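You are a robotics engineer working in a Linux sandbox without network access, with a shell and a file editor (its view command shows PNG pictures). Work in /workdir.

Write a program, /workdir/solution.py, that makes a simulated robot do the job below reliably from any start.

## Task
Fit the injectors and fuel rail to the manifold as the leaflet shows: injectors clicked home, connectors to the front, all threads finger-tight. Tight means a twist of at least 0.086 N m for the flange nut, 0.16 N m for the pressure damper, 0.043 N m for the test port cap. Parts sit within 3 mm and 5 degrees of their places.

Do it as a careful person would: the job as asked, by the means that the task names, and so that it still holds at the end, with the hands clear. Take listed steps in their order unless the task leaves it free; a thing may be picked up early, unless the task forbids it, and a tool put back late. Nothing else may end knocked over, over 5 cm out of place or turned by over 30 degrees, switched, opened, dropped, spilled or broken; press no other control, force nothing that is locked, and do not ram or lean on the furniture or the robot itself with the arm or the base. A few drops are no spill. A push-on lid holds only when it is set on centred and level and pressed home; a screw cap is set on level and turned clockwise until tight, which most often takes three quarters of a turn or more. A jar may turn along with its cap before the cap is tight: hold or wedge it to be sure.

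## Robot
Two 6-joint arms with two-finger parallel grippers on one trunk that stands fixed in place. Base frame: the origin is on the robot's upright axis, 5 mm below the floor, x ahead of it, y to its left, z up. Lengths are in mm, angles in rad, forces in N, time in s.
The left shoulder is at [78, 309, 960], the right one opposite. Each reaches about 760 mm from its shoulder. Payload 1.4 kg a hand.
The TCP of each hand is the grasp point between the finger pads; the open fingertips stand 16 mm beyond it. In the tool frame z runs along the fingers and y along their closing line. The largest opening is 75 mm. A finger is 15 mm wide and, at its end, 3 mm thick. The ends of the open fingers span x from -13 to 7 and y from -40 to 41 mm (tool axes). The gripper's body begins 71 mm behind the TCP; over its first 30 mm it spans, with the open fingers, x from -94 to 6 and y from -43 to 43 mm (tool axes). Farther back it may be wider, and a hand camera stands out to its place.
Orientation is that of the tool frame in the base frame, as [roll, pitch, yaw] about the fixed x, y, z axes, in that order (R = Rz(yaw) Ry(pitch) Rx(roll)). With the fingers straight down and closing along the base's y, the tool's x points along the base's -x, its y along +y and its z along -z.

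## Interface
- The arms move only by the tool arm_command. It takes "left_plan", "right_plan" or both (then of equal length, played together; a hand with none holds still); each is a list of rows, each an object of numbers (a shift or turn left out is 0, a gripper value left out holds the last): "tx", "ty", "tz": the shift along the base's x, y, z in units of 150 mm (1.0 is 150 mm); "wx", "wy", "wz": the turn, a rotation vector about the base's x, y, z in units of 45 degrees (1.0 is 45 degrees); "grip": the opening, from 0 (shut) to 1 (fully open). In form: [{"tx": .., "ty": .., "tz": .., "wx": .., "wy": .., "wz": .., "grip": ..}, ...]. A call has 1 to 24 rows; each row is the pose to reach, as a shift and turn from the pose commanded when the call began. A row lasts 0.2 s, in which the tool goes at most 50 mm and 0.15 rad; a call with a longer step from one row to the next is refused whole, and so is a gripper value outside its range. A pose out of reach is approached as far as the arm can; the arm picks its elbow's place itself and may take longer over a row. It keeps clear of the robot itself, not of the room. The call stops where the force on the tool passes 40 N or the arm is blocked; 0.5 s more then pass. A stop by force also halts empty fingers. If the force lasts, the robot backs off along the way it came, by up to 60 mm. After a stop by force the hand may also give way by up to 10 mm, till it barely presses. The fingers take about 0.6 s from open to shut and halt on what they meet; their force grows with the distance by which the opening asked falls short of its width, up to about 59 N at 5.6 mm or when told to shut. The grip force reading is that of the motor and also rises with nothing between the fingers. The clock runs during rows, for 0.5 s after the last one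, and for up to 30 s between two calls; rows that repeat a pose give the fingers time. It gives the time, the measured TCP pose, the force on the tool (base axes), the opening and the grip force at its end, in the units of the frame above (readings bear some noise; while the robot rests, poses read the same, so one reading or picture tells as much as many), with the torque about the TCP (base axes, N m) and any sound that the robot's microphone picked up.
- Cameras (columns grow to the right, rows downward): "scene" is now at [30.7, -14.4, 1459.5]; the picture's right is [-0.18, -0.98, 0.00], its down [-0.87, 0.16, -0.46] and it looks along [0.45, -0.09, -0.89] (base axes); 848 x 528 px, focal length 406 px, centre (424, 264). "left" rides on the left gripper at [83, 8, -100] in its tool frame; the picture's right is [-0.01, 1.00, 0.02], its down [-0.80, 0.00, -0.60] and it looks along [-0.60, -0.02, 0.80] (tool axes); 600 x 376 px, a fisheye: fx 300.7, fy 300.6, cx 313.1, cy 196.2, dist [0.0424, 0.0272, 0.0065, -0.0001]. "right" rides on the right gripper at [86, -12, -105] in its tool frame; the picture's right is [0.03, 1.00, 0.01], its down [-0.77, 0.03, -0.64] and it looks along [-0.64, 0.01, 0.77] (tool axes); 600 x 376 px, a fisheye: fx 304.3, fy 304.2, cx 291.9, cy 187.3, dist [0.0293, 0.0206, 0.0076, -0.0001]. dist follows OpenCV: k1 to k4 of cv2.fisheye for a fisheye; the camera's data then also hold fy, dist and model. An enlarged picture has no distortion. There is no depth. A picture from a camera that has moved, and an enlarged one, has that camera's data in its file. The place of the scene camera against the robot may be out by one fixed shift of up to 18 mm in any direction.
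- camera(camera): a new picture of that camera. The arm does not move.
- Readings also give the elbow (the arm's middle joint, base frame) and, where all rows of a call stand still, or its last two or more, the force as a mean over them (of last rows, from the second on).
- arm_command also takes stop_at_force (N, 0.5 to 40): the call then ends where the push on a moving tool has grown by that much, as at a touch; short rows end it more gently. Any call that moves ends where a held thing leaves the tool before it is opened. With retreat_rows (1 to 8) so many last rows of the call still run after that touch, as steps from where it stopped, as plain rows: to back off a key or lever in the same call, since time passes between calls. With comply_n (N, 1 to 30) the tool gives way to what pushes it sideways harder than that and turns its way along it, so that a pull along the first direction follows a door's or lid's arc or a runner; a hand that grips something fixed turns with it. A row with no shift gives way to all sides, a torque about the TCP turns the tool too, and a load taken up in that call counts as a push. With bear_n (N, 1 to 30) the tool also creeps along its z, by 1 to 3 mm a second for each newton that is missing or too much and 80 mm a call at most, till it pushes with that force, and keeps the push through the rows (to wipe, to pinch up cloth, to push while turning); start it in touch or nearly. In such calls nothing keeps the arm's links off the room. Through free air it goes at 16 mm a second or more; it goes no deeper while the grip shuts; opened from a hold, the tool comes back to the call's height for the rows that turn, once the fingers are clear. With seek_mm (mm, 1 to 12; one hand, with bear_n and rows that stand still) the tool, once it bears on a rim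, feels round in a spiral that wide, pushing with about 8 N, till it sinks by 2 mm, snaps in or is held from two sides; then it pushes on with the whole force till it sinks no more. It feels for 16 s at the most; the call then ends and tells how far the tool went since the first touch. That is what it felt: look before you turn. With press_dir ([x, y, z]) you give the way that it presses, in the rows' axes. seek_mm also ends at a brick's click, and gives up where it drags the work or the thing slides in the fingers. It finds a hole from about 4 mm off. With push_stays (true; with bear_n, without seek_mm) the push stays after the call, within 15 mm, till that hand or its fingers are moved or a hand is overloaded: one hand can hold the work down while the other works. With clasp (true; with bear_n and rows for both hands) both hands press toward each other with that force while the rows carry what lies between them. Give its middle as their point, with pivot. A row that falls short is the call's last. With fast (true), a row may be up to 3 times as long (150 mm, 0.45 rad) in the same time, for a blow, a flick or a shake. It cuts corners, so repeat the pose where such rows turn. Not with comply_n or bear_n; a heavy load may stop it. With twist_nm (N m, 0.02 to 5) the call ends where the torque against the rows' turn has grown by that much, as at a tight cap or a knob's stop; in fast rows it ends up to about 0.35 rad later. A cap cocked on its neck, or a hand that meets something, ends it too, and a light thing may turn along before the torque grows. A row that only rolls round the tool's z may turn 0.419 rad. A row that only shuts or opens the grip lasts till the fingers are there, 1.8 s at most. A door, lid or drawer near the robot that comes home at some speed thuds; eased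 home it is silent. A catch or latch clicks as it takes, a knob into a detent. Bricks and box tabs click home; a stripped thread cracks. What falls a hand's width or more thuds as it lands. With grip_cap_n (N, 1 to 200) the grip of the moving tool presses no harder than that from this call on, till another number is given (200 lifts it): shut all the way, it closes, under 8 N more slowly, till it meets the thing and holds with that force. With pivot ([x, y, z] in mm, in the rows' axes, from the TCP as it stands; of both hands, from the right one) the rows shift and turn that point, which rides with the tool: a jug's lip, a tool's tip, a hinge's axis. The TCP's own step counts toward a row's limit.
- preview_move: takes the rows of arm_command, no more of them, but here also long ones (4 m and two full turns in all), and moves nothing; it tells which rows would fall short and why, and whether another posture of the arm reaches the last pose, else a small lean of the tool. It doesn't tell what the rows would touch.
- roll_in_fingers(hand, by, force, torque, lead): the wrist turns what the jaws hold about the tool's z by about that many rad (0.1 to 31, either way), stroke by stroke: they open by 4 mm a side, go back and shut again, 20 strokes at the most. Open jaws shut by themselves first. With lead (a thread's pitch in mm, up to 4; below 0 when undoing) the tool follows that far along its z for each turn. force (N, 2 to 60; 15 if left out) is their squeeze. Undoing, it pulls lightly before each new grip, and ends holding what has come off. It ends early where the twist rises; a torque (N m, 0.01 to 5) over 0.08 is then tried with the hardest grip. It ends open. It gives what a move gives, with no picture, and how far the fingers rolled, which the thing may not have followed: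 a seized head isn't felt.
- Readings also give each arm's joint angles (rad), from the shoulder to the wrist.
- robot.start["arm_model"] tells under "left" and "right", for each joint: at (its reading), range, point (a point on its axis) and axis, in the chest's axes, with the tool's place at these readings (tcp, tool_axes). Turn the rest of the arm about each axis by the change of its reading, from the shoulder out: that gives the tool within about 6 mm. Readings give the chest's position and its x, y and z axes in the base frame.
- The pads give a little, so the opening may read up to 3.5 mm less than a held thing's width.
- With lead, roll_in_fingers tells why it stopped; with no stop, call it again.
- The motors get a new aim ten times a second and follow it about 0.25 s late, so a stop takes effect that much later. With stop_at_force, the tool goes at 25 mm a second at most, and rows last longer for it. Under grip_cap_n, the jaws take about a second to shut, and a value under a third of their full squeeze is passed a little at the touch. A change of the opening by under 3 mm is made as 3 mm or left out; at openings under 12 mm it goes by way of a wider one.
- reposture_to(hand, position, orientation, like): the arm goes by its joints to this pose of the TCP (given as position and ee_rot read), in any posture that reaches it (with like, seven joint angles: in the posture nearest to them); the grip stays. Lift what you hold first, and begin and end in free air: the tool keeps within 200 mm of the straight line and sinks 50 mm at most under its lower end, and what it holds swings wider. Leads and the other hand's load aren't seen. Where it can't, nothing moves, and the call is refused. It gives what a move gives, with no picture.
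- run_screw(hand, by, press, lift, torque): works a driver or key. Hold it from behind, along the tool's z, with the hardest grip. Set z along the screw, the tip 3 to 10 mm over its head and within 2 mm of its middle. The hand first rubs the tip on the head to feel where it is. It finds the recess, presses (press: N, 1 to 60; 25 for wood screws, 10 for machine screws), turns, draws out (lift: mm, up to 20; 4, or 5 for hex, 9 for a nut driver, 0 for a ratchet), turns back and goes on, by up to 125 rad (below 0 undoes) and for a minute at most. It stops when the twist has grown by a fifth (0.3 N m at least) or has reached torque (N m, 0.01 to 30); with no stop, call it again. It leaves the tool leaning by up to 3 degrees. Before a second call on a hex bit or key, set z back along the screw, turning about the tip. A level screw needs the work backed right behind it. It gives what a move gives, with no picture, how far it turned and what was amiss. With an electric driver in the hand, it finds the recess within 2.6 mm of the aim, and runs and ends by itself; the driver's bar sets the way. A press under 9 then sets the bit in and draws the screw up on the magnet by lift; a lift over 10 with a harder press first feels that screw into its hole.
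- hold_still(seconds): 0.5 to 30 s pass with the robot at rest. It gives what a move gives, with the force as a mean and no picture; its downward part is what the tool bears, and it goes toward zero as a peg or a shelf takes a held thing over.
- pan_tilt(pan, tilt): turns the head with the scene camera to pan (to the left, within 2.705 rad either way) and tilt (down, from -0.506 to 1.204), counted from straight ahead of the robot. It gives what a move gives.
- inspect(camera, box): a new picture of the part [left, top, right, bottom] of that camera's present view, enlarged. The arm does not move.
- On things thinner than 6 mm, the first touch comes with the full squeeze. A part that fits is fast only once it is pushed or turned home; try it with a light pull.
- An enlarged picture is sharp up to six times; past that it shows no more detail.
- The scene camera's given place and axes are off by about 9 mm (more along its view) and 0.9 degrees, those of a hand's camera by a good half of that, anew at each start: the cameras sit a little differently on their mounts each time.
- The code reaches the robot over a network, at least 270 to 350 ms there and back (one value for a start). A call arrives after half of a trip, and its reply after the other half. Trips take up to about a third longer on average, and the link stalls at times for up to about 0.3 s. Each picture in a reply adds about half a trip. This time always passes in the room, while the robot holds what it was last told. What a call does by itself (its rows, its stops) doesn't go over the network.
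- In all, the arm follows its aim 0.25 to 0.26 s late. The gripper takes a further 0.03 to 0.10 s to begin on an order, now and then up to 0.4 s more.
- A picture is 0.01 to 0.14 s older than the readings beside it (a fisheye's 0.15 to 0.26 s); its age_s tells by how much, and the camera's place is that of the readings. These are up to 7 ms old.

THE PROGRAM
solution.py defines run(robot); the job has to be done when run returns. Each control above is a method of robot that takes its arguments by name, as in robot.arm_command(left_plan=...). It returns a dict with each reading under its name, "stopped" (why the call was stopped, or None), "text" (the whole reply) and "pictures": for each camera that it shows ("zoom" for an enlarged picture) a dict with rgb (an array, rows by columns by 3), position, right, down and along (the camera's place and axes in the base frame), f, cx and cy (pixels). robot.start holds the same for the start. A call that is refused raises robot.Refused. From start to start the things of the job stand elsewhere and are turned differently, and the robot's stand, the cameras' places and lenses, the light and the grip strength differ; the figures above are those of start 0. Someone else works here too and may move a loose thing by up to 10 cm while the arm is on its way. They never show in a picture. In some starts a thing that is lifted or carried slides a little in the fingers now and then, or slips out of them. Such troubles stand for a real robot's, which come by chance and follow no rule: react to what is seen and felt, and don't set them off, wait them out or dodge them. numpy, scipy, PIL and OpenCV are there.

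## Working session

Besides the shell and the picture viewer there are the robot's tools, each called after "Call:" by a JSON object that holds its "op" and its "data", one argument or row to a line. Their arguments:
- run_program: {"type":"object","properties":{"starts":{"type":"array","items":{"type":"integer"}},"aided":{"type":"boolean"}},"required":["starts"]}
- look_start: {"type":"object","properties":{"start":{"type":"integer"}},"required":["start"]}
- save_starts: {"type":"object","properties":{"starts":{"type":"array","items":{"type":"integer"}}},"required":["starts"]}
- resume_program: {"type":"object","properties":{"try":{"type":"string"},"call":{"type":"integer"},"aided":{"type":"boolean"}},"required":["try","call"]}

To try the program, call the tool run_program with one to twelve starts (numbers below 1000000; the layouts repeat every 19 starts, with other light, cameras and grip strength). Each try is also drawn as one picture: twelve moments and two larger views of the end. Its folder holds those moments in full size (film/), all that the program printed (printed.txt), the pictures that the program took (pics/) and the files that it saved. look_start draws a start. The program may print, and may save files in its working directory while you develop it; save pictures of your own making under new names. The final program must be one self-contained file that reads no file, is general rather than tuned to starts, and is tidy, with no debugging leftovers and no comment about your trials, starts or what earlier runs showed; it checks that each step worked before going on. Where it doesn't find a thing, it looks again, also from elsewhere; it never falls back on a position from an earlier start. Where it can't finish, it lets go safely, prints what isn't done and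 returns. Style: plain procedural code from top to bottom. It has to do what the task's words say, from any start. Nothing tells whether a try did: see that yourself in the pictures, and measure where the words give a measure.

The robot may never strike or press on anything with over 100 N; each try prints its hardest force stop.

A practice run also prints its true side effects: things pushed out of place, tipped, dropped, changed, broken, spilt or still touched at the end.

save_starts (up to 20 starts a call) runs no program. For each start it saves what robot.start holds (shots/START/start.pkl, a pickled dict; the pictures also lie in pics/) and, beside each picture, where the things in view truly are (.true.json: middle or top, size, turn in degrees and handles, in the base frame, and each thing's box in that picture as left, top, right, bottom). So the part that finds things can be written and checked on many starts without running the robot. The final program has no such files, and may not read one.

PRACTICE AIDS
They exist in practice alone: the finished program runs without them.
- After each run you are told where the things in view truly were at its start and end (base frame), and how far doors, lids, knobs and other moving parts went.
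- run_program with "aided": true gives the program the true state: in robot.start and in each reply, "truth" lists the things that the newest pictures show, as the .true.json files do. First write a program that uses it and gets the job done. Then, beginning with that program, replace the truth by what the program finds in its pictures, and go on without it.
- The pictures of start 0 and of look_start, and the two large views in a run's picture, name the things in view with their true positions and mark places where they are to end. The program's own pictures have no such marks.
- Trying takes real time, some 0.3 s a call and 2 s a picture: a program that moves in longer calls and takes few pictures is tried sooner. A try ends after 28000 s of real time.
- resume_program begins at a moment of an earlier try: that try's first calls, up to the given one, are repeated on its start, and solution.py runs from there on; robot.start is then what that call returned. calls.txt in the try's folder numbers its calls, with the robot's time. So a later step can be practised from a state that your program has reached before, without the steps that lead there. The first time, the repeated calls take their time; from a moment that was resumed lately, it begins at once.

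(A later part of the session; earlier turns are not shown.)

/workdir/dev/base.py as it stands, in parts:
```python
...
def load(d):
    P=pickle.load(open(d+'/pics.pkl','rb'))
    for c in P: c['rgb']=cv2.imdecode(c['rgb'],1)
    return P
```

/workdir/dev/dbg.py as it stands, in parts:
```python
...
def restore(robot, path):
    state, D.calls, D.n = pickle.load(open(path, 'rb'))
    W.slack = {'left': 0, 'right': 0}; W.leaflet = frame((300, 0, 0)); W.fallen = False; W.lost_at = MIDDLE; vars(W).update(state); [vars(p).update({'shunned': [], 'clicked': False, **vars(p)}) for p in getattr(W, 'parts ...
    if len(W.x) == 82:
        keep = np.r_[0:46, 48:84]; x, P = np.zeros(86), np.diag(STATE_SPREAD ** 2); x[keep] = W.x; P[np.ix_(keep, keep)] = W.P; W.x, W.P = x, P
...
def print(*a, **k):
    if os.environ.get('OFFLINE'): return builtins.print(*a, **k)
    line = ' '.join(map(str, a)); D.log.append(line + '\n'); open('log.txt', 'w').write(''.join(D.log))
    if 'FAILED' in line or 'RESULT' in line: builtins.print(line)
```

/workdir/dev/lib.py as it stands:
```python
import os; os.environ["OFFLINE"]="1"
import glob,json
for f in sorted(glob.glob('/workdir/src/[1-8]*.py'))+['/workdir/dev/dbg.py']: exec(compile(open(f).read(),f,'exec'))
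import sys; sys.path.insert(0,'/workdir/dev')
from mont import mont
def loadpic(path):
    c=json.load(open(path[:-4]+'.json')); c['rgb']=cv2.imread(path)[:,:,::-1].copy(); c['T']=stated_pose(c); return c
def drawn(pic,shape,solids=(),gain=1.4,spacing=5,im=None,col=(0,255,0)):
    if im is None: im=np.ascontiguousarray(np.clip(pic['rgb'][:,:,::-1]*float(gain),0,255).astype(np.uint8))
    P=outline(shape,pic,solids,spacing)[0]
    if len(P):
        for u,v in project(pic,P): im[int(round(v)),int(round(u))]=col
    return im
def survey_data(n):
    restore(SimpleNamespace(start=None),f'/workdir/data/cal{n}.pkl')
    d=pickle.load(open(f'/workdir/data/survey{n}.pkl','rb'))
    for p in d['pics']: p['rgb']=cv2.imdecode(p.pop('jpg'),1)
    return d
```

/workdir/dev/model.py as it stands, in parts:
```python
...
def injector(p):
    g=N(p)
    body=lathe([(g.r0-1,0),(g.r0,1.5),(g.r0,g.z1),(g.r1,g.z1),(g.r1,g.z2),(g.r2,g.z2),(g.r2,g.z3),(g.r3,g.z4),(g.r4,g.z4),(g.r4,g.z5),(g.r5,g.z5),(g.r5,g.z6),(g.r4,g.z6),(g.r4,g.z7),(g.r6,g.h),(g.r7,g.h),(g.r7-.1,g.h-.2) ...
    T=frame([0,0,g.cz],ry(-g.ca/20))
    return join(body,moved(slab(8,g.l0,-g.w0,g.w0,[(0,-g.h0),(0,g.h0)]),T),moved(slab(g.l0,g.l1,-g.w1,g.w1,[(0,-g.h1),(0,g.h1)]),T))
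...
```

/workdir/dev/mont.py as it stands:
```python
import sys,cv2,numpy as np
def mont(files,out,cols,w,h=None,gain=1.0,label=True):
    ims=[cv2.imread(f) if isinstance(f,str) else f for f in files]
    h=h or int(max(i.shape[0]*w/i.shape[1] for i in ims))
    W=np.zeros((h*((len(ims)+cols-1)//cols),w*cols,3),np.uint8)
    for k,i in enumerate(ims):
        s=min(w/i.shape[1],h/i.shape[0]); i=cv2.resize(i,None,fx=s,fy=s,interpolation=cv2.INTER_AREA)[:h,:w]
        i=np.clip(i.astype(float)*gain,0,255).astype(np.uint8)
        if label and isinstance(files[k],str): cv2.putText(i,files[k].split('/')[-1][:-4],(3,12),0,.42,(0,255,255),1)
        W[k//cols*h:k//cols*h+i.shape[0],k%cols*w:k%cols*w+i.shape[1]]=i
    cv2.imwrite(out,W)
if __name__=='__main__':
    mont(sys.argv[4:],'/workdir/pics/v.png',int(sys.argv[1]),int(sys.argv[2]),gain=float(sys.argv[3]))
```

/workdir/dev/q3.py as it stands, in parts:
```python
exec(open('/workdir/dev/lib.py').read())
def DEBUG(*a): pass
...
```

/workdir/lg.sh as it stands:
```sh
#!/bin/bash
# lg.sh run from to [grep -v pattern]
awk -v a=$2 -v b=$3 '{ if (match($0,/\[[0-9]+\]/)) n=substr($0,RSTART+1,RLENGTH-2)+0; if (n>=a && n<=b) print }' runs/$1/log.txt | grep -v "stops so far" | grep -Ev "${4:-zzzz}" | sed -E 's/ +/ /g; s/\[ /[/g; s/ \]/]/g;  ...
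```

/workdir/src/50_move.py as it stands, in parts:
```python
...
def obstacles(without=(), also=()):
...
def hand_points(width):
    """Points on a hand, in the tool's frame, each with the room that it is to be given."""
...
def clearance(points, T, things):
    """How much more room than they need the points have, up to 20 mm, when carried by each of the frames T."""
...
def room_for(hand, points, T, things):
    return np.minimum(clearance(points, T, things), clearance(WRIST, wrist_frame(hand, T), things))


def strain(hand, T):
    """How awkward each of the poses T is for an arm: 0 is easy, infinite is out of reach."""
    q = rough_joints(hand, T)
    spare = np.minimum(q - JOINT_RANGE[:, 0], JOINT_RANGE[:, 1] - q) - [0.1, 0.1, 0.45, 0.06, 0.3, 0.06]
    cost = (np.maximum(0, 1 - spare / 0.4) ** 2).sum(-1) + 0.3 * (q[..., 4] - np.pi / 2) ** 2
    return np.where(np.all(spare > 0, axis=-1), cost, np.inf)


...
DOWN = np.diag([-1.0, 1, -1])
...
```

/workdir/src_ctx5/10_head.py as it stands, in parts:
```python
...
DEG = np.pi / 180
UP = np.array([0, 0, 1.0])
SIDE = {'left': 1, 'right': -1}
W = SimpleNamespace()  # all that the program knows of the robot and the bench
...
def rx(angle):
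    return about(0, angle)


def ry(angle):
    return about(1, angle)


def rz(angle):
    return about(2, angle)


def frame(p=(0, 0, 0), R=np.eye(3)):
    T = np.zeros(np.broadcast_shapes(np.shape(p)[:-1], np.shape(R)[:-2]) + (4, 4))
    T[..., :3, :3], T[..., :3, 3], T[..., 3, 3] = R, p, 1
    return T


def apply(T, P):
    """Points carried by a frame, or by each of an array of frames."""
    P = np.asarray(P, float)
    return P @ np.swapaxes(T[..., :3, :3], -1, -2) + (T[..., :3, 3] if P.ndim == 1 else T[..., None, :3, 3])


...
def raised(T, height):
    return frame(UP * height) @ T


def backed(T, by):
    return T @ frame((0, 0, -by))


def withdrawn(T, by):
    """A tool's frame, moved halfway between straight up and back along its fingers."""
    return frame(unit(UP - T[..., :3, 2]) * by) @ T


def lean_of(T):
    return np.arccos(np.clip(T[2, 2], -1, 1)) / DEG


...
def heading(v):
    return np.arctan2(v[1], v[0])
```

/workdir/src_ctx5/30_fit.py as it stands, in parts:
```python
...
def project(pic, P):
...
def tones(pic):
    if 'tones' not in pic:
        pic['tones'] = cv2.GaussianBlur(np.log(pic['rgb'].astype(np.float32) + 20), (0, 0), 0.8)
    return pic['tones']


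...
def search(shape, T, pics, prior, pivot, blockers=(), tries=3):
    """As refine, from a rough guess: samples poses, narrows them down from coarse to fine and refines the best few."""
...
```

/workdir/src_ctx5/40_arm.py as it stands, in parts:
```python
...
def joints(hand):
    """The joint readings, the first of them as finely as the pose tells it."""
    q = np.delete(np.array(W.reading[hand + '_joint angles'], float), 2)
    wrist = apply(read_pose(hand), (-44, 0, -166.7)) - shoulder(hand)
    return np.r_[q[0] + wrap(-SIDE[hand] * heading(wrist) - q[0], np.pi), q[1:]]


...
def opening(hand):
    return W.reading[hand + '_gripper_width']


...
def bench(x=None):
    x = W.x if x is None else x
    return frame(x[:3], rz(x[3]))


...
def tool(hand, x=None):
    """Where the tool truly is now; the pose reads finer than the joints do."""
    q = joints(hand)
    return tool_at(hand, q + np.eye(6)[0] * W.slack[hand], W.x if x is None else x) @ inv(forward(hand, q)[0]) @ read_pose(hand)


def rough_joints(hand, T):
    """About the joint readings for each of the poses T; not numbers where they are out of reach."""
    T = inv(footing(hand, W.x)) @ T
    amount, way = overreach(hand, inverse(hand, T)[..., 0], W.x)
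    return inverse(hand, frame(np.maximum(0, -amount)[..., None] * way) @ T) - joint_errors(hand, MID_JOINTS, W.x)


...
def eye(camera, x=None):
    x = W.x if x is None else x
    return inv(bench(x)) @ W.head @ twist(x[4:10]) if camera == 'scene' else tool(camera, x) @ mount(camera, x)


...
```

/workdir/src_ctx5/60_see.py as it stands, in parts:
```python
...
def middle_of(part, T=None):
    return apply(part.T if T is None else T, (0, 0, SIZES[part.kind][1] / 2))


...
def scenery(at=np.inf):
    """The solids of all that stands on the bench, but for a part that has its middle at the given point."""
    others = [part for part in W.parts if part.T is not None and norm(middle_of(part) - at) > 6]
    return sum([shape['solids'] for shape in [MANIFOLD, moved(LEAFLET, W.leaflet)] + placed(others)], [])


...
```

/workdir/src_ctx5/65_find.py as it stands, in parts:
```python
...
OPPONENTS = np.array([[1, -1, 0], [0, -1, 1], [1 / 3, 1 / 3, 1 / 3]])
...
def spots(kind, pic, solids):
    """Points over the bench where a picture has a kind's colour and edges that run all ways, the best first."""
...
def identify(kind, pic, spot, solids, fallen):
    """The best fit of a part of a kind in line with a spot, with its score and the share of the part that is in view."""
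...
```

```bash
cd /workdir && grep -A6 "^\[830\]" runs/042_start75/log.txt | cut -c1-200; ./lg.sh 042_start75 834 910 "MISSING| locate|held|hover" | head -12; ls runs/042_start75/pics | grep scene.png | tail -30 | tr '\n' ' '; ls runs/042_start75/film; ls runs/042_start75/pics | grep png | awk 'NR>=296 && NR<=330' | tr '\n' ' '; awk '$1>=828 && $1<=845' runs/042_start75/calls.txt | tr '\n' ';'
```

```text
[830] shut pad [-106.06   -9.72   28.64] F [-0.8  -0.09 -0.1 ] tq [ 0.14 -0.03  0.01] w 21.8 g 59.2
[833] stopped: stopped in row 5 (right hand): the held thing left the tool; the commanded pose is now the measured one
[833]   text: heard: thud, thud
Trouble: the arm was stopped on its way
[833] TROUBLE the arm was stopped on its way ['fit_part:1688', 'bring:1636', 'set_down:1558', 'travel:860', 'swing_to:845']
Trouble: the rail is not between the fingers
[833] TROUBLE the rail is not between the fingers ['free_hands:1761', 'check_grip:1421', 'lose:1394']
 [859] learn q=0.0 n=0 |x|=0.0 [0. 0. 0. 0. 0. 0.] sd [1.0 1.0 1.0] REJECTED
 [859] learn q=0.0 n=0 |x|=0.0 [0. 0. 0. 0. 0. 0.] sd [3.3 3.2 3.2] REJECTED
Trouble: no rail is to be found
[906] TROUBLE no rail is to be found ['fit_part:1687']
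000_scene.png 004_scene.png 00_0s.png
01_45s.png
02_106s.png
03_170s.png
04_281s.png
05_438s.png
06_680s.png
07_886s.png
08_1094s.png
09_1277s.png
10_1580s.png
11_1898s.png
566_zoom.png 568_right.png 569_zoom.png 572_zoom.png 579_right.png 580_zoom.png 582_right.png 583_zoom.png 590_right.png 591_zoom.png 598_right.png 599_zoom.png 603_right.png 604_zoom.png 607_right.png 613_right.png 614_zoom.png 617_right.png 618_zoom.png 623_right.png 624_zoom.png 628_left.png 629_zoom.png 635_zoom.png 639_left.png 640_zoom.png 645_left.png 646_zoom.png 649_left.png 650_zoom.png 653_left.png 654_zoom.png 659_left.png 660_zoom.png 667_left.png 828 1303.7 s arm_command;829 1304.0 s camera;830 1305.5 s arm_command;831 1306.8 s arm_command;832 1307.8 s arm_command;833 1310.3 s arm_command;834 1311.5 s arm_command;835 1315.6 s arm_command;836 1315.9 s inspect;837 1316.6 s inspect;838 1317.2 s inspect;839 1317.7 s inspect;840 1318.2 s inspect;841 1318.7 s inspect;842 1319.1 s inspect;843 1319.6 s inspect;844 1320.1 s inspect;845 1320.5 s inspect;
```

```bash
cd /workdir && ls runs/042_start75/pics | grep png | grep -E "^8[23]" | tr '\n' ' '; python dev/mont.py 2 600 1.3 runs/042_start75/pics/829_right.png runs/042_start75/pics/836_zoom.png runs/042_start75/film/09* runs/042_start75/film/10*
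```

```text
820_right.png 821_zoom.png 824_right.png 825_zoom.png 828_zoom.png 832_right.png 833_zoom.png 838_right.png 839_zoom.png [ WARN:0@0.008] global loadsave.cpp:275 findDecoder imread_('runs/042_start75/pics/829_right.png'): can't open/read file: check file path/integrity
[ WARN:0@0.008] global loadsave.cpp:275 findDecoder imread_('runs/042_start75/pics/836_zoom.png'): can't open/read file: check file path/integrity
Traceback (most recent call last):
  File "/workdir/dev/mont.py", line 13, in <module>
    mont(sys.argv[4:],'/workdir/pics/v.png',int(sys.argv[1]),int(sys.argv[2]),gain=float(sys.argv[3]))
    ~~~~^^^^^^^^^^^^^^^^^^^^^^^^^^^^^^^^^^^^^^^^^^^^^^^^^^^^^^^^^^^^^^^^^^^^^^^^^^^^^^^^^^^^^^^^^^^^^^
  File "/workdir/dev/mont.py", line 4, in mont
    h=h or int(max(i.shape[0]*w/i.shape[1] for i in ims))
               ~~~^^^^^^^^^^^^^^^^^^^^^^^^^^^^^^^^^^^^^^
  File "/workdir/dev/mont.py", line 4, in <genexpr>
    h=h or int(max(i.shape[0]*w/i.shape[1] for i in ims))
                   ^^^^^^^
AttributeError: 'NoneType' object has no attribute 'shape'
```

View /workdir/pics/v.png

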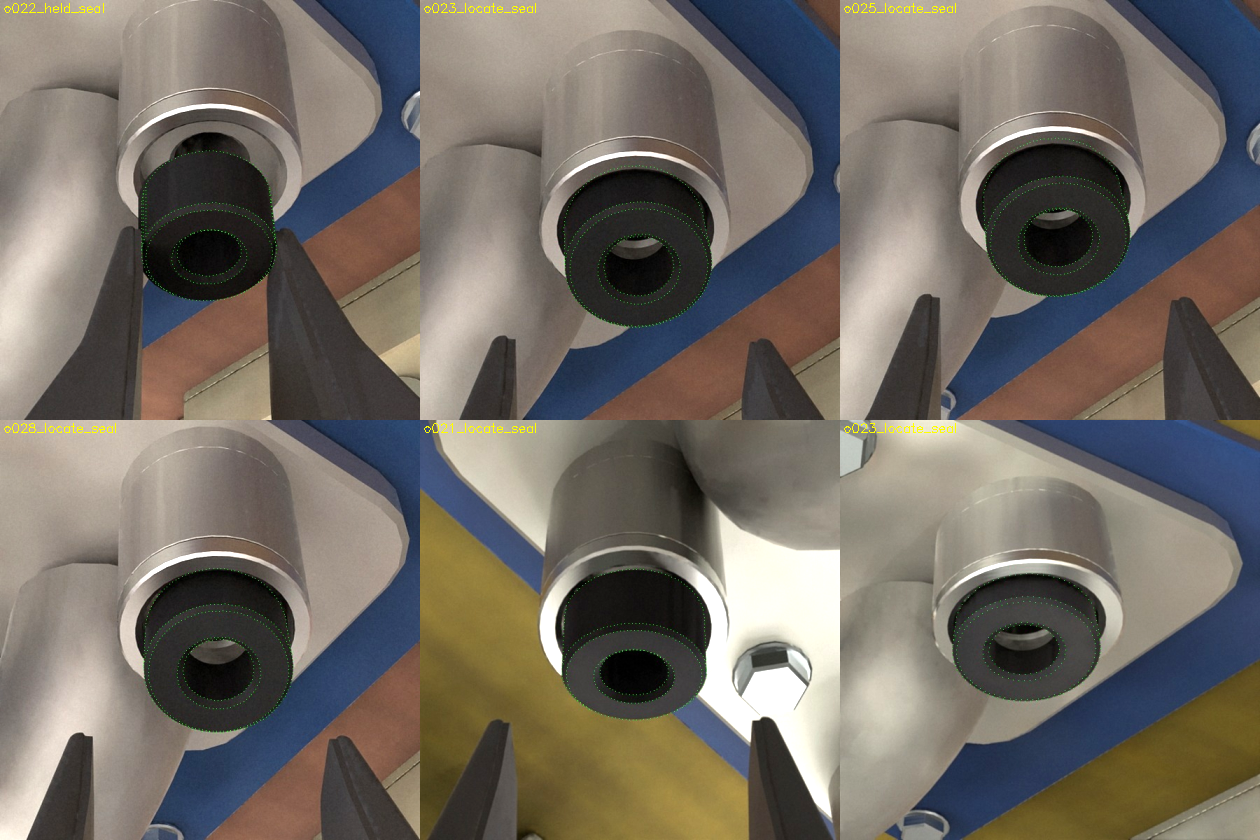

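```bash
cd /workdir && python - <<'EOF'
import json,glob
# find picture numbers of the scene zooms after the drop
fs=sorted(glob.glob('runs/042_start75/pics/*.json'),key=lambda f:int(f.split('/')[-1].split('_')[0]))
prev=None
for f in fs:
    c=json.load(open(f)); sc=c['position'][2]>1400
    if sc and not prev: print(f, last)
    prev=sc; last=f
EOF
```

```text
runs/042_start75/pics/000_scene.json runs/042_start75/pics/000_left.json
runs/042_start75/pics/004_scene.json runs/042_start75/pics/000_right.json
runs/042_start75/pics/058_zoom.json runs/042_start75/pics/056_right.json
runs/042_start75/pics/230_zoom.json runs/042_start75/pics/226_zoom.json
runs/042_start75/pics/421_zoom.json runs/042_start75/pics/419_zoom.json
runs/042_start75/pics/893_zoom.json runs/042_start75/pics/886_right.json
runs/042_start75/pics/967_zoom.json runs/042_start75/pics/965_zoom.json
runs/042_start75/pics/1055_zoom.json runs/042_start75/pics/1053_zoom.json
runs/042_start75/pics/1132_zoom.json runs/042_start75/pics/1130_zoom.json
runs/042_start75/pics/1205_zoom.json runs/042_start75/pics/1203_zoom.json
```

```bash
cd /workdir && python dev/mont.py 2 560 1.3 runs/042_start75/pics/886_right.png runs/042_start75/pics/893_zoom.png runs/042_start75/film/09* runs/042_start75/film/10*
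```

```text
(no output)
```

View /workdir/pics/v.png

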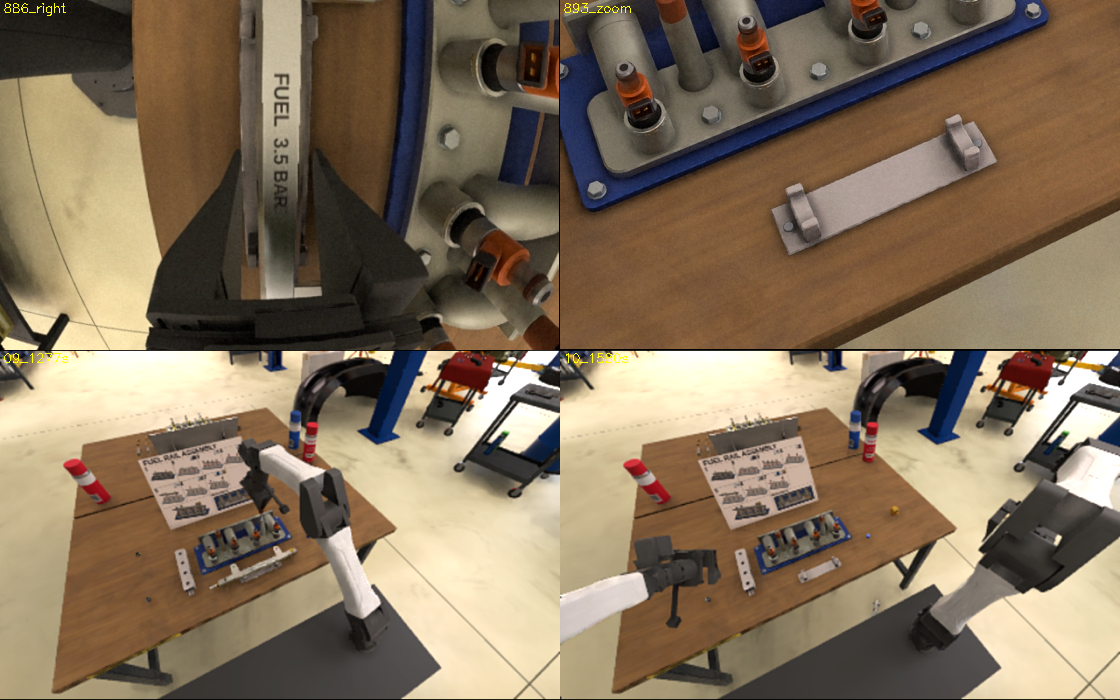

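```bash
cd /workdir && ./lg.sh 042_start60 852 901 "MISSING| locate|held|hover|Trouble:" | cut -c1-170 | head -24; echo; ./lg.sh 042_start62 328 365 "MISSING| locate|held|hover|Trouble:" | cut -c1-170| head; echo;  ./lg.sh 042_start66 912 1100 "MISSING| locate|held|hover|Trouble:|learn" | cut -c1-170 | head -40
```

```text
[852] CHECKPOINT 14 real 1512
[852] PLAN damper [-137.4 -318.9 -0.1] -> [0. -136. 137.9] right cost 0.9 width 51 tilts 8 8 az 3 -240 final real 1513
[861] shut pad [-135.7 -318.3 21.1] F [-0.5 0.6 -0.5] w 37.2 g 52.8
[863] text: heard: thud
[863] TROUBLE the arm was stopped on its way ['fit_part:1688', 'bring:1636', 'set_down:1558', 'travel:860', 'swing_to:845']
[863] TROUBLE the damper is not between the fingers ['free_hands:1761', 'check_grip:1421', 'lose:1394']
 [866] identify damper o122 score=0.5 q=0.5 share=1.0 [-7.2 -304.4 37.3] axis [0. -0. -1.]
 [880] identify damper o123 score=0.3 q=0.3 share=1.0 [-7.1 -304.0 37.2] axis [0.0 -0.0 -1.]
 [896] identify damper o124 score=0.4 q=0.4 share=1.0 [-6.5 -304.3 37.3] axis [0. -0. -1.]
 [899] identify damper o125 score=0.3 q=0.3 share=1.0 [-5.4 -302.0 36.3] axis [0.0 -0. -1.]
[899] PLAN damper [-5.4 -302.0 36.3] -> [0. -136. 137.9] left cost inf width 51 tilts 136 44 az -178 0 final real 1580
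[899] TROUBLE there is no grip for the damper ['fit_part:1688', 'bring:1633']
[899] PLAN damper [-5.4 -302.0 36.3] -> [0. -136. 137.9] left cost inf width 51 tilts 136 44 az -178 0 final real 1581
[899] TROUBLE there is no grip for the damper ['fit_part:1688', 'bring:1633']
[899] PLAN damper [-5.4 -302.0 36.3] -> [0. -136. 137.9] left cost inf width 51 tilts 136 44 az -178 0 final real 1583
[899] TROUBLE there is no grip for the damper ['fit_part:1688', 'bring:1633']
[899] PLAN damper [-5.4 -302.0 36.3] -> [0. -136. 137.9] left cost inf width 51 tilts 136 44 az -178 0 final real 1584
[899] TROUBLE there is no grip for the damper ['fit_part:1688', 'bring:1633']
Giving up: a step went wrong too often
Not fitted: damper
[901] END seal [0.2 -132.6 48.4] TRUE [0.0 -132.1] foot 48 yaw 135
[901] END seal [-0.2 44.0 49.1] TRUE [-0.6 44.3] foot 48 yaw -26
[901] END seal [-0.4 -44.1 48.0] TRUE [-0.8 -43.9] foot 48 yaw 52
[901] END seal [-0.4 131.8 48.2] TRUE [-0.5 131.5] foot 48 yaw 172

[328] CHECK seal [0.2 44.3 47.9] tilt [-0.1 0.0] yaw -69.3 TRUE [0.3 44.2] foot 48 yaw -97
[328] CHECKPOINT 02 real 610
[328] PLAN seal [44.4 -248.3 0.0] -> [0. -44. 47.4] right cost 0.3 width 33 tilts 0 0 az -90 -240 final real 613
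[336] bear 4 {} pad [45.1 -248.1 0.8] F [-2.2 -1.0 5.4] w 33.0 g 0.0
[336] FEEL -2.8 dF 5.7 at [45.2 -250.6]
[342] shut pad [46.2 -248.2 12.2] F [0.6 -0.5 -0.4] w 19.8 g 9.4
[344] text: heard: thud
[344] TROUBLE the arm was stopped on its way ['fit_part:1688', 'bring:1636', 'set_down:1558', 'travel:860', 'swing_to:845']
[344] TROUBLE the seal is not between the fingers ['free_hands:1761', 'check_grip:1421', 'lose:1394']
 [347] identify seal o49 score=0.7 q=0.7 share=1.0 [-34.3 -405.2 0.0] axis [-0. -0. 1.]

[913] CHECKPOINT 14 real 1685
[913] PLAN damper [-75.0 -219.1 -0.0] -> [0. -136. 137.9] right cost 0.2 width 51 tilts 8 8 az -5 -250 final real 1687
[922] shut pad [-74.3 -218.8 20.1] F [-0.6 -0.4 1.8] w 36.8 g 57.9
[924] text: heard: thud
[924] TROUBLE the arm was stopped on its way ['fit_part:1688', 'bring:1636', 'set_down:1558', 'travel:860', 'swing_to:845']
[924] TROUBLE the damper is not between the fingers ['free_hands:1761', 'check_grip:1421', 'lose:1394']
[997] TROUBLE no damper is to be found ['fit_part:1687']
[1058] TROUBLE no damper is to be found ['fit_part:1687']
 [1093] identify damper o131 score=0.4 q=0.4 share=0.2 [-173.5 -303.1 23.0] axis [-0.8 0.4 -0.1]
 [1096] identify damper o132 score=0.6 q=0.6 share=1.0 [-198.6 -272.2 20.6] axis [0.8 -0.5 -0.1]
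[1096] PLAN damper [-198.6 -272.2 20.6] -> [60. -440. 0.] right cost 5.2 width 51 tilts 36 60 az -33 10 RELAY real 1936
```

```bash
cd /workdir && grep -H "SLID" runs/042*/log.txt | sed -E 's/runs.042_start//; s/.log.txt//; s/ +/ /g' | cut -c1-130 | head -20; echo; grep -h FEEL runs/042*/log.txt | awk '{printf "%s ", $3}'; echo; ./lg.sh 042_start57 330 350 "MISSING|hover|Trouble:" | cut -c1-190;  ./lg.sh 042_start71 318 345 "MISSING|hover|Trouble:" | cut -c1-190
```

```text
58: [162] held seal o25 q=0.15/0.40 n=508 [ 0.09 -0.04 -0.23 0.06 -0.09 -0.21] w 19.8 SLID
58: [803] held cap o115 q=0.57/0.64 n=187 [-0.82 0.01 0.2 -0. 0.18 0.03] w 13.4 SLID
62: [427] held seal o63 q=0.47/0.54 n=503 [ 0.65 0.07 -0.62 -0.05 1.09 -0.01] w 19.9 SLID
62: [845] held nut o132 q=0.50/0.56 n=383 [-0.34 -0. 0.72 0.06 0.37 -0.04] w 12.1 SLID
64: [806] held cap o122 q=0.63/0.70 n=190 [ 0.31 -0.05 -0.48 0.04 -0.08 -0.01] w 13.4 SLID
66: [840] held cap o123 q=0.47/0.54 n=162 [ 0.38 -0.01 -0.53 0. 0.09 -0.04] w 13.4 SLID
69: [558] held rail o94 q=0.39/0.58 n=440 [ 2.36 -0.13 6.69 -0.01 -0.49 -0.14] w 21.4 SLID
69: [747] held nut o115 q=0.45/0.54 n=332 [ 0.86 -0.23 0.06 1.68 3.66 1.08] w 12.0 SLID

-1.05 1.12 -0.43 0.22 0.04 -0.52 -0.34 -2.12 -2.83 -0.36 -2.92 0.35 0.17 1.3 -2.58 0.37 -1.3 -0.08 -1.47 -1.05 -0.35 -0.77 -2.83 -2.24 0.55 -1.36 -1.36 -1.55 -0.49 -1.12 -1.47 0.11 -3.2 -1.28 -4.92 -1.02 -2.37 -1.86 -0.71 1.29 0.24 -0.53 -1.51 -2.14 -0.53 -1.34 -1.74 -0.66 -0.05 -1.2 0.41 -1.58 -1.72 -1.27 -0.98 -0.01 -1.68 -0.37 0.25 -0.02 -0.42 -0.65 0.44 -1.4 -3.17 -0.9 
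 [335] locate spacer o55 q=0.7 n=329 [0.0 1.8 0.6 -0.1 0.3 0.] [135.7 50.0 0.6]
[341] glide force [7.3 2.2 7.5] short [-7.0 1.9 -6.3 0.7 2.3 -0.0] q [0.3 1.3 0.6 0.3 0.9 -0.2]
[343] glide force [12.8 -4.1 1.8] short [-0.3 2.7 5.7 -0.4 0.9 0.1] q [0.2 1.2 0.7 0.3 0.9 -0.2]
[344] TROUBLE the hand was stopped short of the spacer ['fetch_early:1708', 'bring:1635', 'take_hold:1463']
[344] PLAN spacer [135.7 50.0 0.6] -> [-150.0 -119.9 0.6] left cost 38.1 width 25.8 tilts 41 41 az 3 -37 SHIFT real 594
 [348] locate spacer o56 q=0.6 n=390 [-0.2 -1.4 0.6 -0.0 -0.4 0.] [135.5 48.5 1.3]
 [320] locate injector o62 q=0.5 n=475 [0.7 0.1 1.5 -0.1 0.0 -1.1] [0.7 -43.8 41.8]
[320] CHECK injector [0.7 -43.8 41.8] tilt [0.0 0.1] yaw 178.9 TRUE [-8.4 -44.1] foot 41 yaw -91
[320] CHECKPOINT 07 real 725
[320] PLAN injector [-79.1 261.5 18.7] -> [35.9 346.2 18.7] left cost 18.0 width 28.2 tilts 25 25 az -117 -57 SHIFT real 731
 [323] locate injector o63 q=0.5 n=468 [0.4 1.7 -2.3 -5.1 -4.2 -0.6] [-78.7 263.3 16.4]
[323] PLAN injector [-78.7 263.3 16.4] -> [-110.6 405.6 16.4] left cost 7.8 width 28.2 tilts 16 16 az -115 65 SHIFT real 742
 [326] locate injector o64 q=0.4 n=487 [-0.0 0.1 0.1 -0.3 -0.7 -0.1] [-78.7 263.5 16.5]
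[328] glide force [-13.1 2.3 31.4] short [0.9 -3.1 -6.2 -1.4 0.1 -0.4] q [0.6 0.4 2.2 0.1 1.5 -1.3]
[330] TROUBLE the hand was stopped short of the injector ['fit_part:1688', 'bring:1635', 'take_hold:1463']
[330] PLAN injector [-78.7 263.5 16.5] -> [-180.2 340.5 16.5] left cost 7.6 width 28.2 tilts 17 17 az -115 25 SHIFT real 755
 [333] locate injector o65 q=0.4 n=482 [0.0 -0.0 -0.0 -0.0 -0.2 -0.0] [-78.7 263.4 16.5]
[335] glide force [-5.9 3.3 16.6] short [0.4 -0.4 -3.2 -0.0 0.0 -0.0] q [0.5 0.4 2.2 0.1 1.4 -1.3]
[336] TROUBLE the hand was stopped short of the injector ['fit_part:1688', 'bring:1635', 'take_hold:1463']
[336] PLAN injector [-78.7 263.4 16.5] -> [-180.2 300.6 16.5] left cost 7.5 width 28.2 tilts 15 15 az -115 25 SHIFT real 767
 [339] locate injector o66 q=0.4 n=487 [-0.1 -0.1 -0.0 -0.1 -0.1 -0.0] [-78.8 263.3 16.5]
[341] glide force [-6.5 2.1 14.2] short [0.6 -0.6 -3.8 0.0 0.1 -0.3] q [0.6 0.4 2.2 0.1 1.5 -1.3]
[342] glide force [-11.1 2.3 25.6] short [0.0 -1.3 -2.7 -0.4 -0.0 -0.2] q [0.6 0.4 2.2 0.1 1.5 -1.3]
[344] TROUBLE the hand was stopped short of the injector ['fit_part:1688', 'bring:1635', 'take_hold:1463']
[344] PLAN injector [-78.8 263.3 16.5] -> [-110.7 365.6 16.5] left cost 7.4 width 28.2 tilts 13 13 az -113 67 SHIFT real 781
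```

```bash
cd /workdir && cat > dev/feel.py <<'EOF'
import re,glob,sys,numpy as np
def vec(s): return np.array([float(v) for v in s.split()])
for d in sorted(glob.glob(f'/workdir/runs/{sys.argv[1]}*')):
    o=None
    for l in open(d+'/log.txt'):
        if 'PLAN' in l: o={'k':l.split()[2],'t':re.search(r'tilts (\d+)',l)[1],'z':[]} if l.split()[2] in sys.argv[2:] and 'final' in l else None
        elif o is None: continue
        elif ' locate' in l and 'shut' not in o: o['z'].append(round(float(vec(re.findall(r'\[(.*?)\]',l)[-1])[2]),1))
        elif 'FEEL' in l: o['feel']=l.split()[2]; o['dF']=l.split()[4]
        elif 'shut' in l: o['shut']=round(float(vec(re.search(r'pad \[(.*?)\]',l)[1])[2]),1); o['w']=re.search(r' w ([\d.]+)',l)[1]
        elif 'bear' in l and 'part' in l:
            print(d.split('start')[1],*[f'{k}={v}' for k,v in o.items()],'contact',vec(re.search(r'part \[(.*?)\]',l)[1])[2]); o=None
EOF
python dev/feel.py 042 nut cap
```

```text
58 k=nut t=20 z=[1.2, 1.6] feel=-0.36 dF=5.7 shut=9.8 w=12.1 contact 142.28
58 k=nut t=8 z=[0.6, 1.3] feel=-2.92 dF=3.9 shut=10.8 w=11.9 contact 141.75
58 k=cap t=20 z=[0.8, 0.9] feel=0.35 dF=4.3 shut=11.3 w=13.4 contact 140.4
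60 k=nut t=16 z=[1.3, 1.4] feel=-0.08 dF=3.6 shut=9.5 w=12.0 contact 142.75
60 k=nut t=44 z=[-0.2, 1.2] feel=-1.47 dF=5.3 shut=10.4 w=12.0 contact 141.04
60 k=cap t=8 z=[-0.1, -0.1] feel=-1.05 dF=5.6 shut=10.7 w=13.4 contact 140.33
62 k=nut t=8 z=[1.3, 1.4] feel=-1.36 dF=3.1 shut=9.9 w=12.1 contact 143.21
62 k=nut t=8 z=[1.0, 1.3] feel=-1.36 dF=3.0 shut=9.7 w=12.1 contact 143.82
62 k=cap t=8 z=[0.6, 0.7] feel=-0.49 dF=4.4 shut=11.1 w=13.6 contact 141.52
64 k=nut t=24 z=[0.6, 1.6] feel=-1.28 dF=4.1 shut=10.1 w=12.2 contact 142.43
64 k=nut t=8 z=[0.5, 0.8] feel=-1.02 dF=3.9 shut=8.9 w=12.2 contact 140.09
64 k=cap t=8 z=[0.8, 1.1] feel=-1.86 dF=3.9 shut=11.2 w=13.4 contact 139.61
66 k=nut t=28 z=[1.4, 2.1] feel=-0.53 dF=2.7 shut=11.2 w=12.0 contact 141.45
66 k=nut t=36 z=[1.3, 2.0] feel=-1.34 dF=4.0 shut=11.4 w=12.0 contact 140.84
66 k=cap t=32 z=[-0.3, 1.1] feel=-1.74 dF=4.7 shut=12.5 w=13.4 contact 139.25
69 k=nut t=28 z=[0.7, 2.1] feel=-1.27 dF=6.6 shut=12.2 w=12.2 contact 141.14
69 k=nut t=52 z=[0.7, 1.5] feel=-0.98 dF=6.3 shut=11.0 w=12.0 contact 140.51
69 k=cap t=8 z=[0.8, 0.9] feel=-0.01 dF=4.9 shut=12.3 w=13.5 contact 140.15
```

```bash
cd /workdir && python dev/mont.py 3 420 1.0 runs/042_start71/o063* runs/042_start71/o065* runs/042_start57/o055* runs/042_start71/s_end.jpg runs/042_start57/s_end.jpg runs/042_start65/s_end.jpg
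```

```text
(no output)
```

View /workdir/pics/v.png

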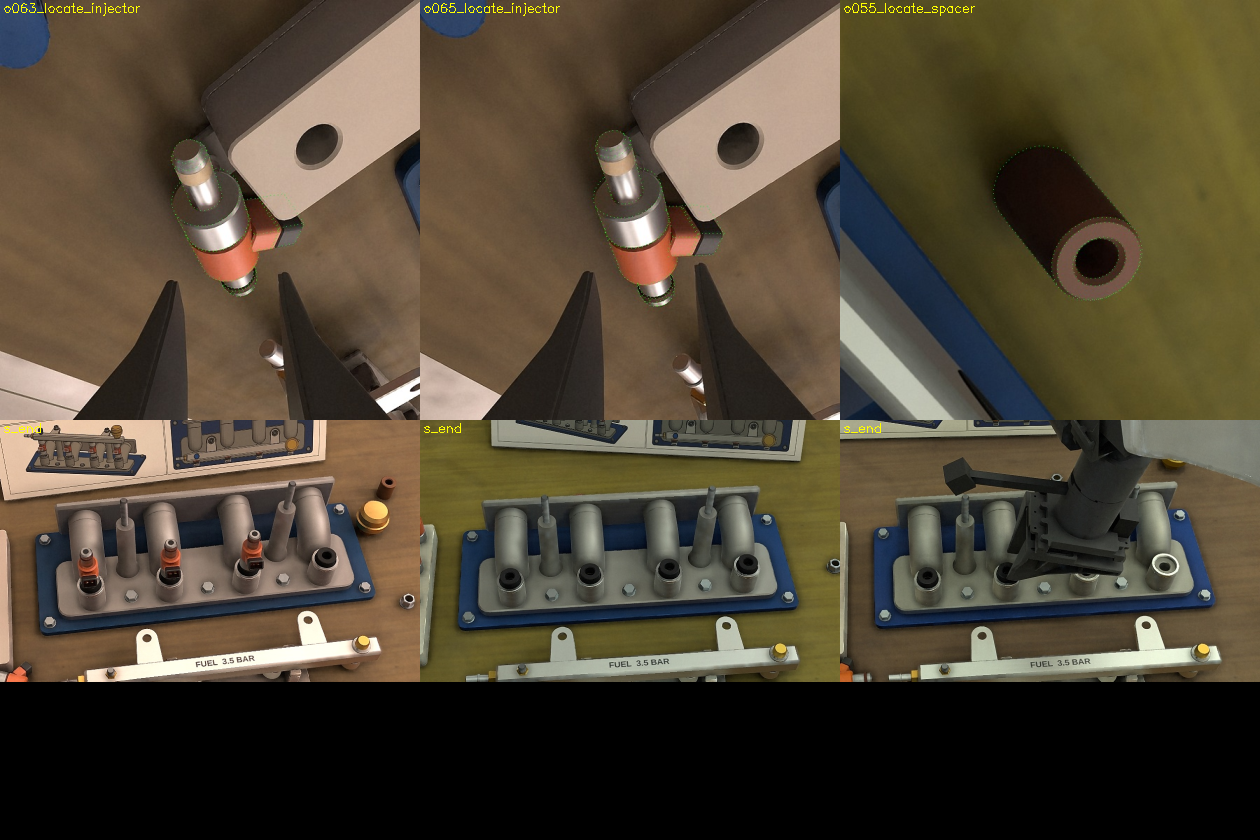

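```bash
cd /workdir && cat > dev/q5.py <<'EOF'
exec(open('/workdir/dev/lib.py').read())
def DEBUG(*a): pass
for path in sys.argv[1:]:
  restore(SimpleNamespace(start=None),path); W.random=np.random.default_rng(0)
  part=[p for p in W.parts if p.kind=='spacer' and p.T is not None and 110<p.T[0,3]<160 and abs(p.T[1,3])<160][0]
  things=obstacles([part]); print(path, part.T[:3,3], apply(bench(),part.T[:3,3]))
  for maxlean in (0.5,0.7,0.9,1.2):
   for hand in SIDE:
    low, high = np.array([(-np.pi, -maxlean, -0.8), (np.pi, maxlean, 1.4)])
    X = W.random.uniform(low, high, (8000, 3))
    point=middle_of(part)+UP*10; width=26
    P=hand_points(width); P[P[:,3]<9,3]=0
    for scatter in (0.08,0.04,0.02,0.01,0.01,0):
        T = frame(point, rz(X[:, 0]) @ rx(X[:, 1]) @ ry(-X[:, 2]) @ DOWN) @ frame((3-7,0,4-16))
        s=strain(hand,T); ok=s<np.inf; X,T=X[ok],T[ok]
        room=room_for(hand,P,T,things); kept=X[np.argsort(-room)[:20]]; best=T[room.argmax()]
        X = np.r_[kept, np.clip(np.repeat(kept, 40, 0) + W.random.normal(size=(len(kept)*40, 3)) * scatter*2, low, high)]
    rooms=[clearance(P[k:k+1],best,things) for k in range(len(P))]
    print(maxlean,hand,'room %.1f'%room.max(),np.degrees(kept[0]).round(),'q',rough_joints(hand,best),P[np.argmin(rooms)])
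EOF
python dev/q5.py runs/042_start57/ck_04.pkl runs/042_start67/ck_00.pkl
```

```text
runs/042_start57/ck_04.pkl [135.77  48.11  -0.04] [650.17  15.61 745.14]
0.5 left room -2.7 [ 22. -20.  35.] q [0.47 1.39 0.49 0.64 1.87 0.93] [  7.  13. -34.   0.]
0.5 right room -2.9 [14. 25. 38.] q [0.41 1.41 0.49 0.45 1.32 0.33] [  84.  -11. -122.   19.]
0.7 left room -2.7 [ 22. -21.  35.] q [0.47 1.36 0.55 0.6  1.86 0.93] [ -4.11  13.   -50.     0.  ]
0.7 right room -2.9 [12. 28. 37.] q [0.4  1.42 0.49 0.44 1.28 0.39] [  4. -41. -73.   0.]
0.9 left room -2.7 [ 19. -20.  37.] q [0.47 1.35 0.58 0.57 1.86 0.88] [  84.   11. -122.   19.]
0.9 right room -3.1 [ 1. 26. 34.] q [0.43 1.4  0.49 0.48 1.43 0.51] [  7. -13. -50.   0.]
1.2 left room -2.7 [ 22. -21.  35.] q [0.47 1.36 0.54 0.61 1.86 0.93] [  7.  13. -34.   0.]
1.2 right room -3.4 [-17.  34.  26.] q [0.42 1.34 0.64 0.4  1.45 0.8 ] [  7.   -31.74 -42.     0.  ]
runs/042_start67/ck_00.pkl [ 120.26 -118.48    0.02] [ 629.42 -142.51  741.04]
0.5 left room -11.1 [-19. -19.  54.] q [0.69 1.48 0.49 0.15 1.77 0.56] [  7.   -22.03 -18.     0.  ]
0.5 right room -2.8 [ 7. 21. 24.] q [0.17 1.36 0.49 0.81 1.23 0.09] [  7.  13. -34.   0.]
0.7 left room -8.3 [ 17. -39.  39.] q [0.7  1.48 0.49 0.24 1.92 1.19] [-37.44  34.98 -50.     0.  ]
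0.7 right room -3.0 [ 7. 20. 24.] q [0.18 1.36 0.49 0.81 1.27 0.09] [  7. -13. -42.   0.]
0.9 left room -8.2 [ 15. -39.  39.] q [0.69 1.48 0.49 0.24 1.9  1.17] [  7.   -22.03 -18.     0.  ]
0.9 right room -2.5 [-16.  52.   8.] q [0.03 1.48 0.49 0.67 0.78 0.46] [  7.  13. -26.   0.]
1.2 left room -8.3 [ 15. -39.  39.] q [0.7  1.47 0.49 0.24 1.91 1.17] [  7.   -22.03 -18.     0.  ]
1.2 right room -1.0 [-22.  68.  -1.] q [-0.02  1.58  0.49  0.45  0.49  0.61] [  7.   -25.27 -26.     0.  ]
```

```bash
cd /workdir && cat > /tmp/a.py <<'EOF'
exec(open('/workdir/dev/lib.py').read())
restore(SimpleNamespace(start=None),'/workdir/runs/042_start65/ck_end.pkl')
hand='right'; T=tool(hand); print(joints(hand), opening(hand), T[:3,3], 180-lean_of(T), heading(T[:3,1])/DEG-90)
P=hand_points(opening(hand)); things=obstacles()
for h in (0,5,10,20,30,40,60,80,120):
    print(h,[ (round(float(room_for(hand,P,X,things)),1), round(float(strain(hand,X)),1)) for X in (raised(T,h),withdrawn(T,h),backed(T,h))])
EOF
python /tmp/a.py; ./lg.sh 042_start69 318 345 "MISSING|hover|Trouble:|locate|held" | cut -c1-170
```

```text
[0.38 0.85 1.31 0.89 1.38 2.05] 32.5 [ 4.34 35.79 76.6 ] 11.176412478841712 -97.33109677314556
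0 [(1.4, inf), (1.4, inf), (1.4, inf)]
5 [(2.4, inf), (2.5, inf), (2.5, inf)]
10 [(5.7, inf), (5.2, inf), (4.4, inf)]
20 [(8.1, inf), (6.4, inf), (4.8, inf)]
30 [(10.2, inf), (7.6, inf), (5.2, inf)]
40 [(13.5, inf), (10.3, inf), (7.3, inf)]
60 [(20.0, inf), (20.0, inf), (20.0, inf)]
80 [(20.0, inf), (20.0, inf), (20.0, inf)]
120 [(20.0, inf), (20.0, inf), (20.0, inf)]
[321] PLAN damper [129.6 -122.4 -2.4] -> [4.9 -279.9 -2.4] right cost 12.1 width 46.2 tilts 41 41 az 6 -34 SHIFT real 618
[331] shut pad [132.2 -116.8 27.0] F [2.0 1.3 0.1] w 38.5 g 21.5
[333] TROUBLE no free way for the arm ['fetch_early:1708', 'bring:1636', 'set_down:1558', 'travel:860', 'swing_to:844', 'route:838']
[337] bear 3 {} pad [15.0 -279.1 25.7] F [-3.1 0.2 3.8] w 38.5 g 21.5 part [10.4 -280.2 -4.8] axis [-0.7 -0.3]
[338] bear 1 {} pad [15.1 -279.0 26.0] F [-0.5 -0.0 2.] w 38.5 g 21.1 part [10.5 -280.1 -4.5] axis [-0.8 -0.4]
[342] CHECK damper [15.9 -277.5 -0.9] tilt [0.1 0.1] yaw -29.5 TRUE [15.5 -277.5] foot 0 yaw -137
[342] PLAN injector [-49.2 245.9 5.0] -> [0. 132. 40.3] left cost 0.0 width 27 tilts 8 8 az -80 -10 final real 655
```

```bash
cd /workdir
cat > dev/scenes.py <<'EOF'
import json,glob,sys
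fs=sorted(glob.glob(f'/workdir/runs/{sys.argv[1]}/pics/*[a-z].json'),key=lambda f:int(f.split('/')[-1].split('_')[0]))
print([f.split('/')[-1][:-5] for f in fs if 'true' not in f and json.load(open(f))['position'][2]>1400])
EOF
python dev/scenes.py 042_start66 | cut -c1-420
```

```text
['000_scene', '004_scene', '005_zoom', '060_zoom', '061_zoom', '063_zoom', '064_zoom', '066_zoom', '067_zoom', '069_zoom', '071_zoom', '072_zoom', '073_zoom', '074_zoom', '076_zoom', '077_zoom', '078_zoom', '079_zoom', '081_zoom', '082_zoom', '083_zoom', '989_zoom', '990_zoom', '991_zoom', '992_zoom', '993_zoom', '994_zoom', '995_zoom', '996_zoom', '997_zoom', '998_zoom', '999_zoom', '1062_zoom', '1063_zoom', '1064_z
```

```bash
cd /workdir && python dev/mont.py 2 500 1.2 runs/042_start66/pics/989_zoom.png runs/042_start66/o132*
```

```text
(no output)
```

View /workdir/pics/v.png

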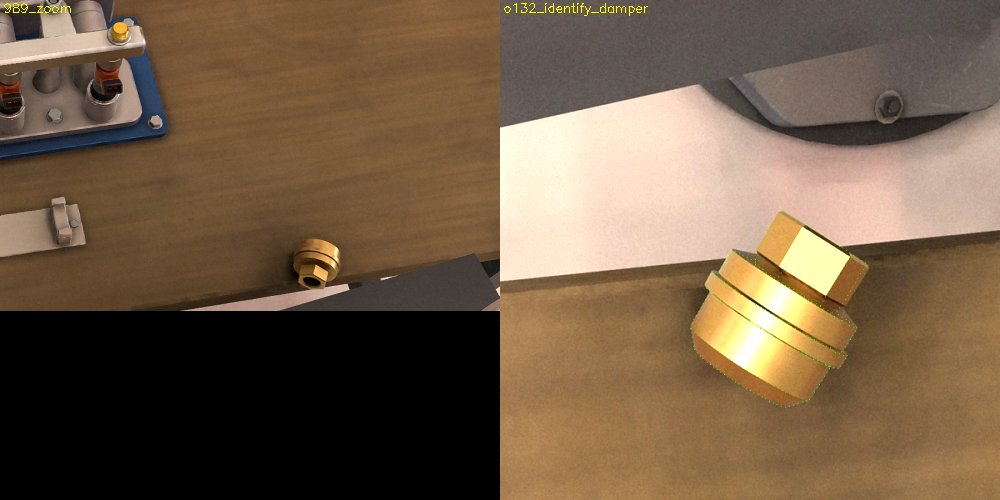

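```bash
cd /workdir && cat > /tmp/a.py <<'EOF'
exec(open('/workdir/dev/lib.py').read())
restore(SimpleNamespace(start=None),'/workdir/runs/042_start66/ck_14.pkl')
for p in W.parts:
    if p.kind=='damper': p.T=None
pic=loadpic('/workdir/runs/042_start66/pics/989_zoom.png'); pic['T']=eye('scene')
S=spots('damper',pic,scenery()); print(S)
uv=project(pic,np.array([-183,-281,22.]))[0]; print(uv, pic['rgb'].shape)
u,v=uv.astype(int); c=(tones(pic)[v-20:v+20,u-20:u+20].reshape(-1,3))@OPPONENTS.T; print(np.percentile(c,[10,50,90],axis=0))
print((tones(pic)[200:240,500:540].reshape(-1,3)).mean(0)@OPPONENTS.T)
for s in list(S)+[np.array([-183,-281,30.])]:
    f=identify('damper',pic,s,scenery(),True); print(s,f.quality,f.score,f.middle,f.T[:3,2],f.count)
EOF
python /tmp/a.py
```

```text
[[-195.   -276.     29.92]]
[531.99 445.54] (528, 848, 3)
[[ 0.28 -0.57  3.75]
 [ 0.3  -0.52  4.31]
 [ 0.37 -0.47  5.02]]
[ 0.25 -0.34  4.52]
  [913] identify damper o128 score=0.53 q=0.56 share=1.00 [-199.91 -272.91   22.17] axis [ 0.83 -0.54 -0.12]
[-195.   -276.     29.92] 0.5632736910514181 0.5317102989033842 [-182.74 -283.92   19.47] [ 0.83 -0.54 -0.12] 207
  [913] identify damper o128 score=0.53 q=0.56 share=1.00 [-199.87 -272.97   22.04] axis [ 0.83 -0.54 -0.12]
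[-183. -281.   30.] 0.5598337861377409 0.5291995710909384 [-182.71 -284.     19.36] [ 0.83 -0.54 -0.12] 210
```

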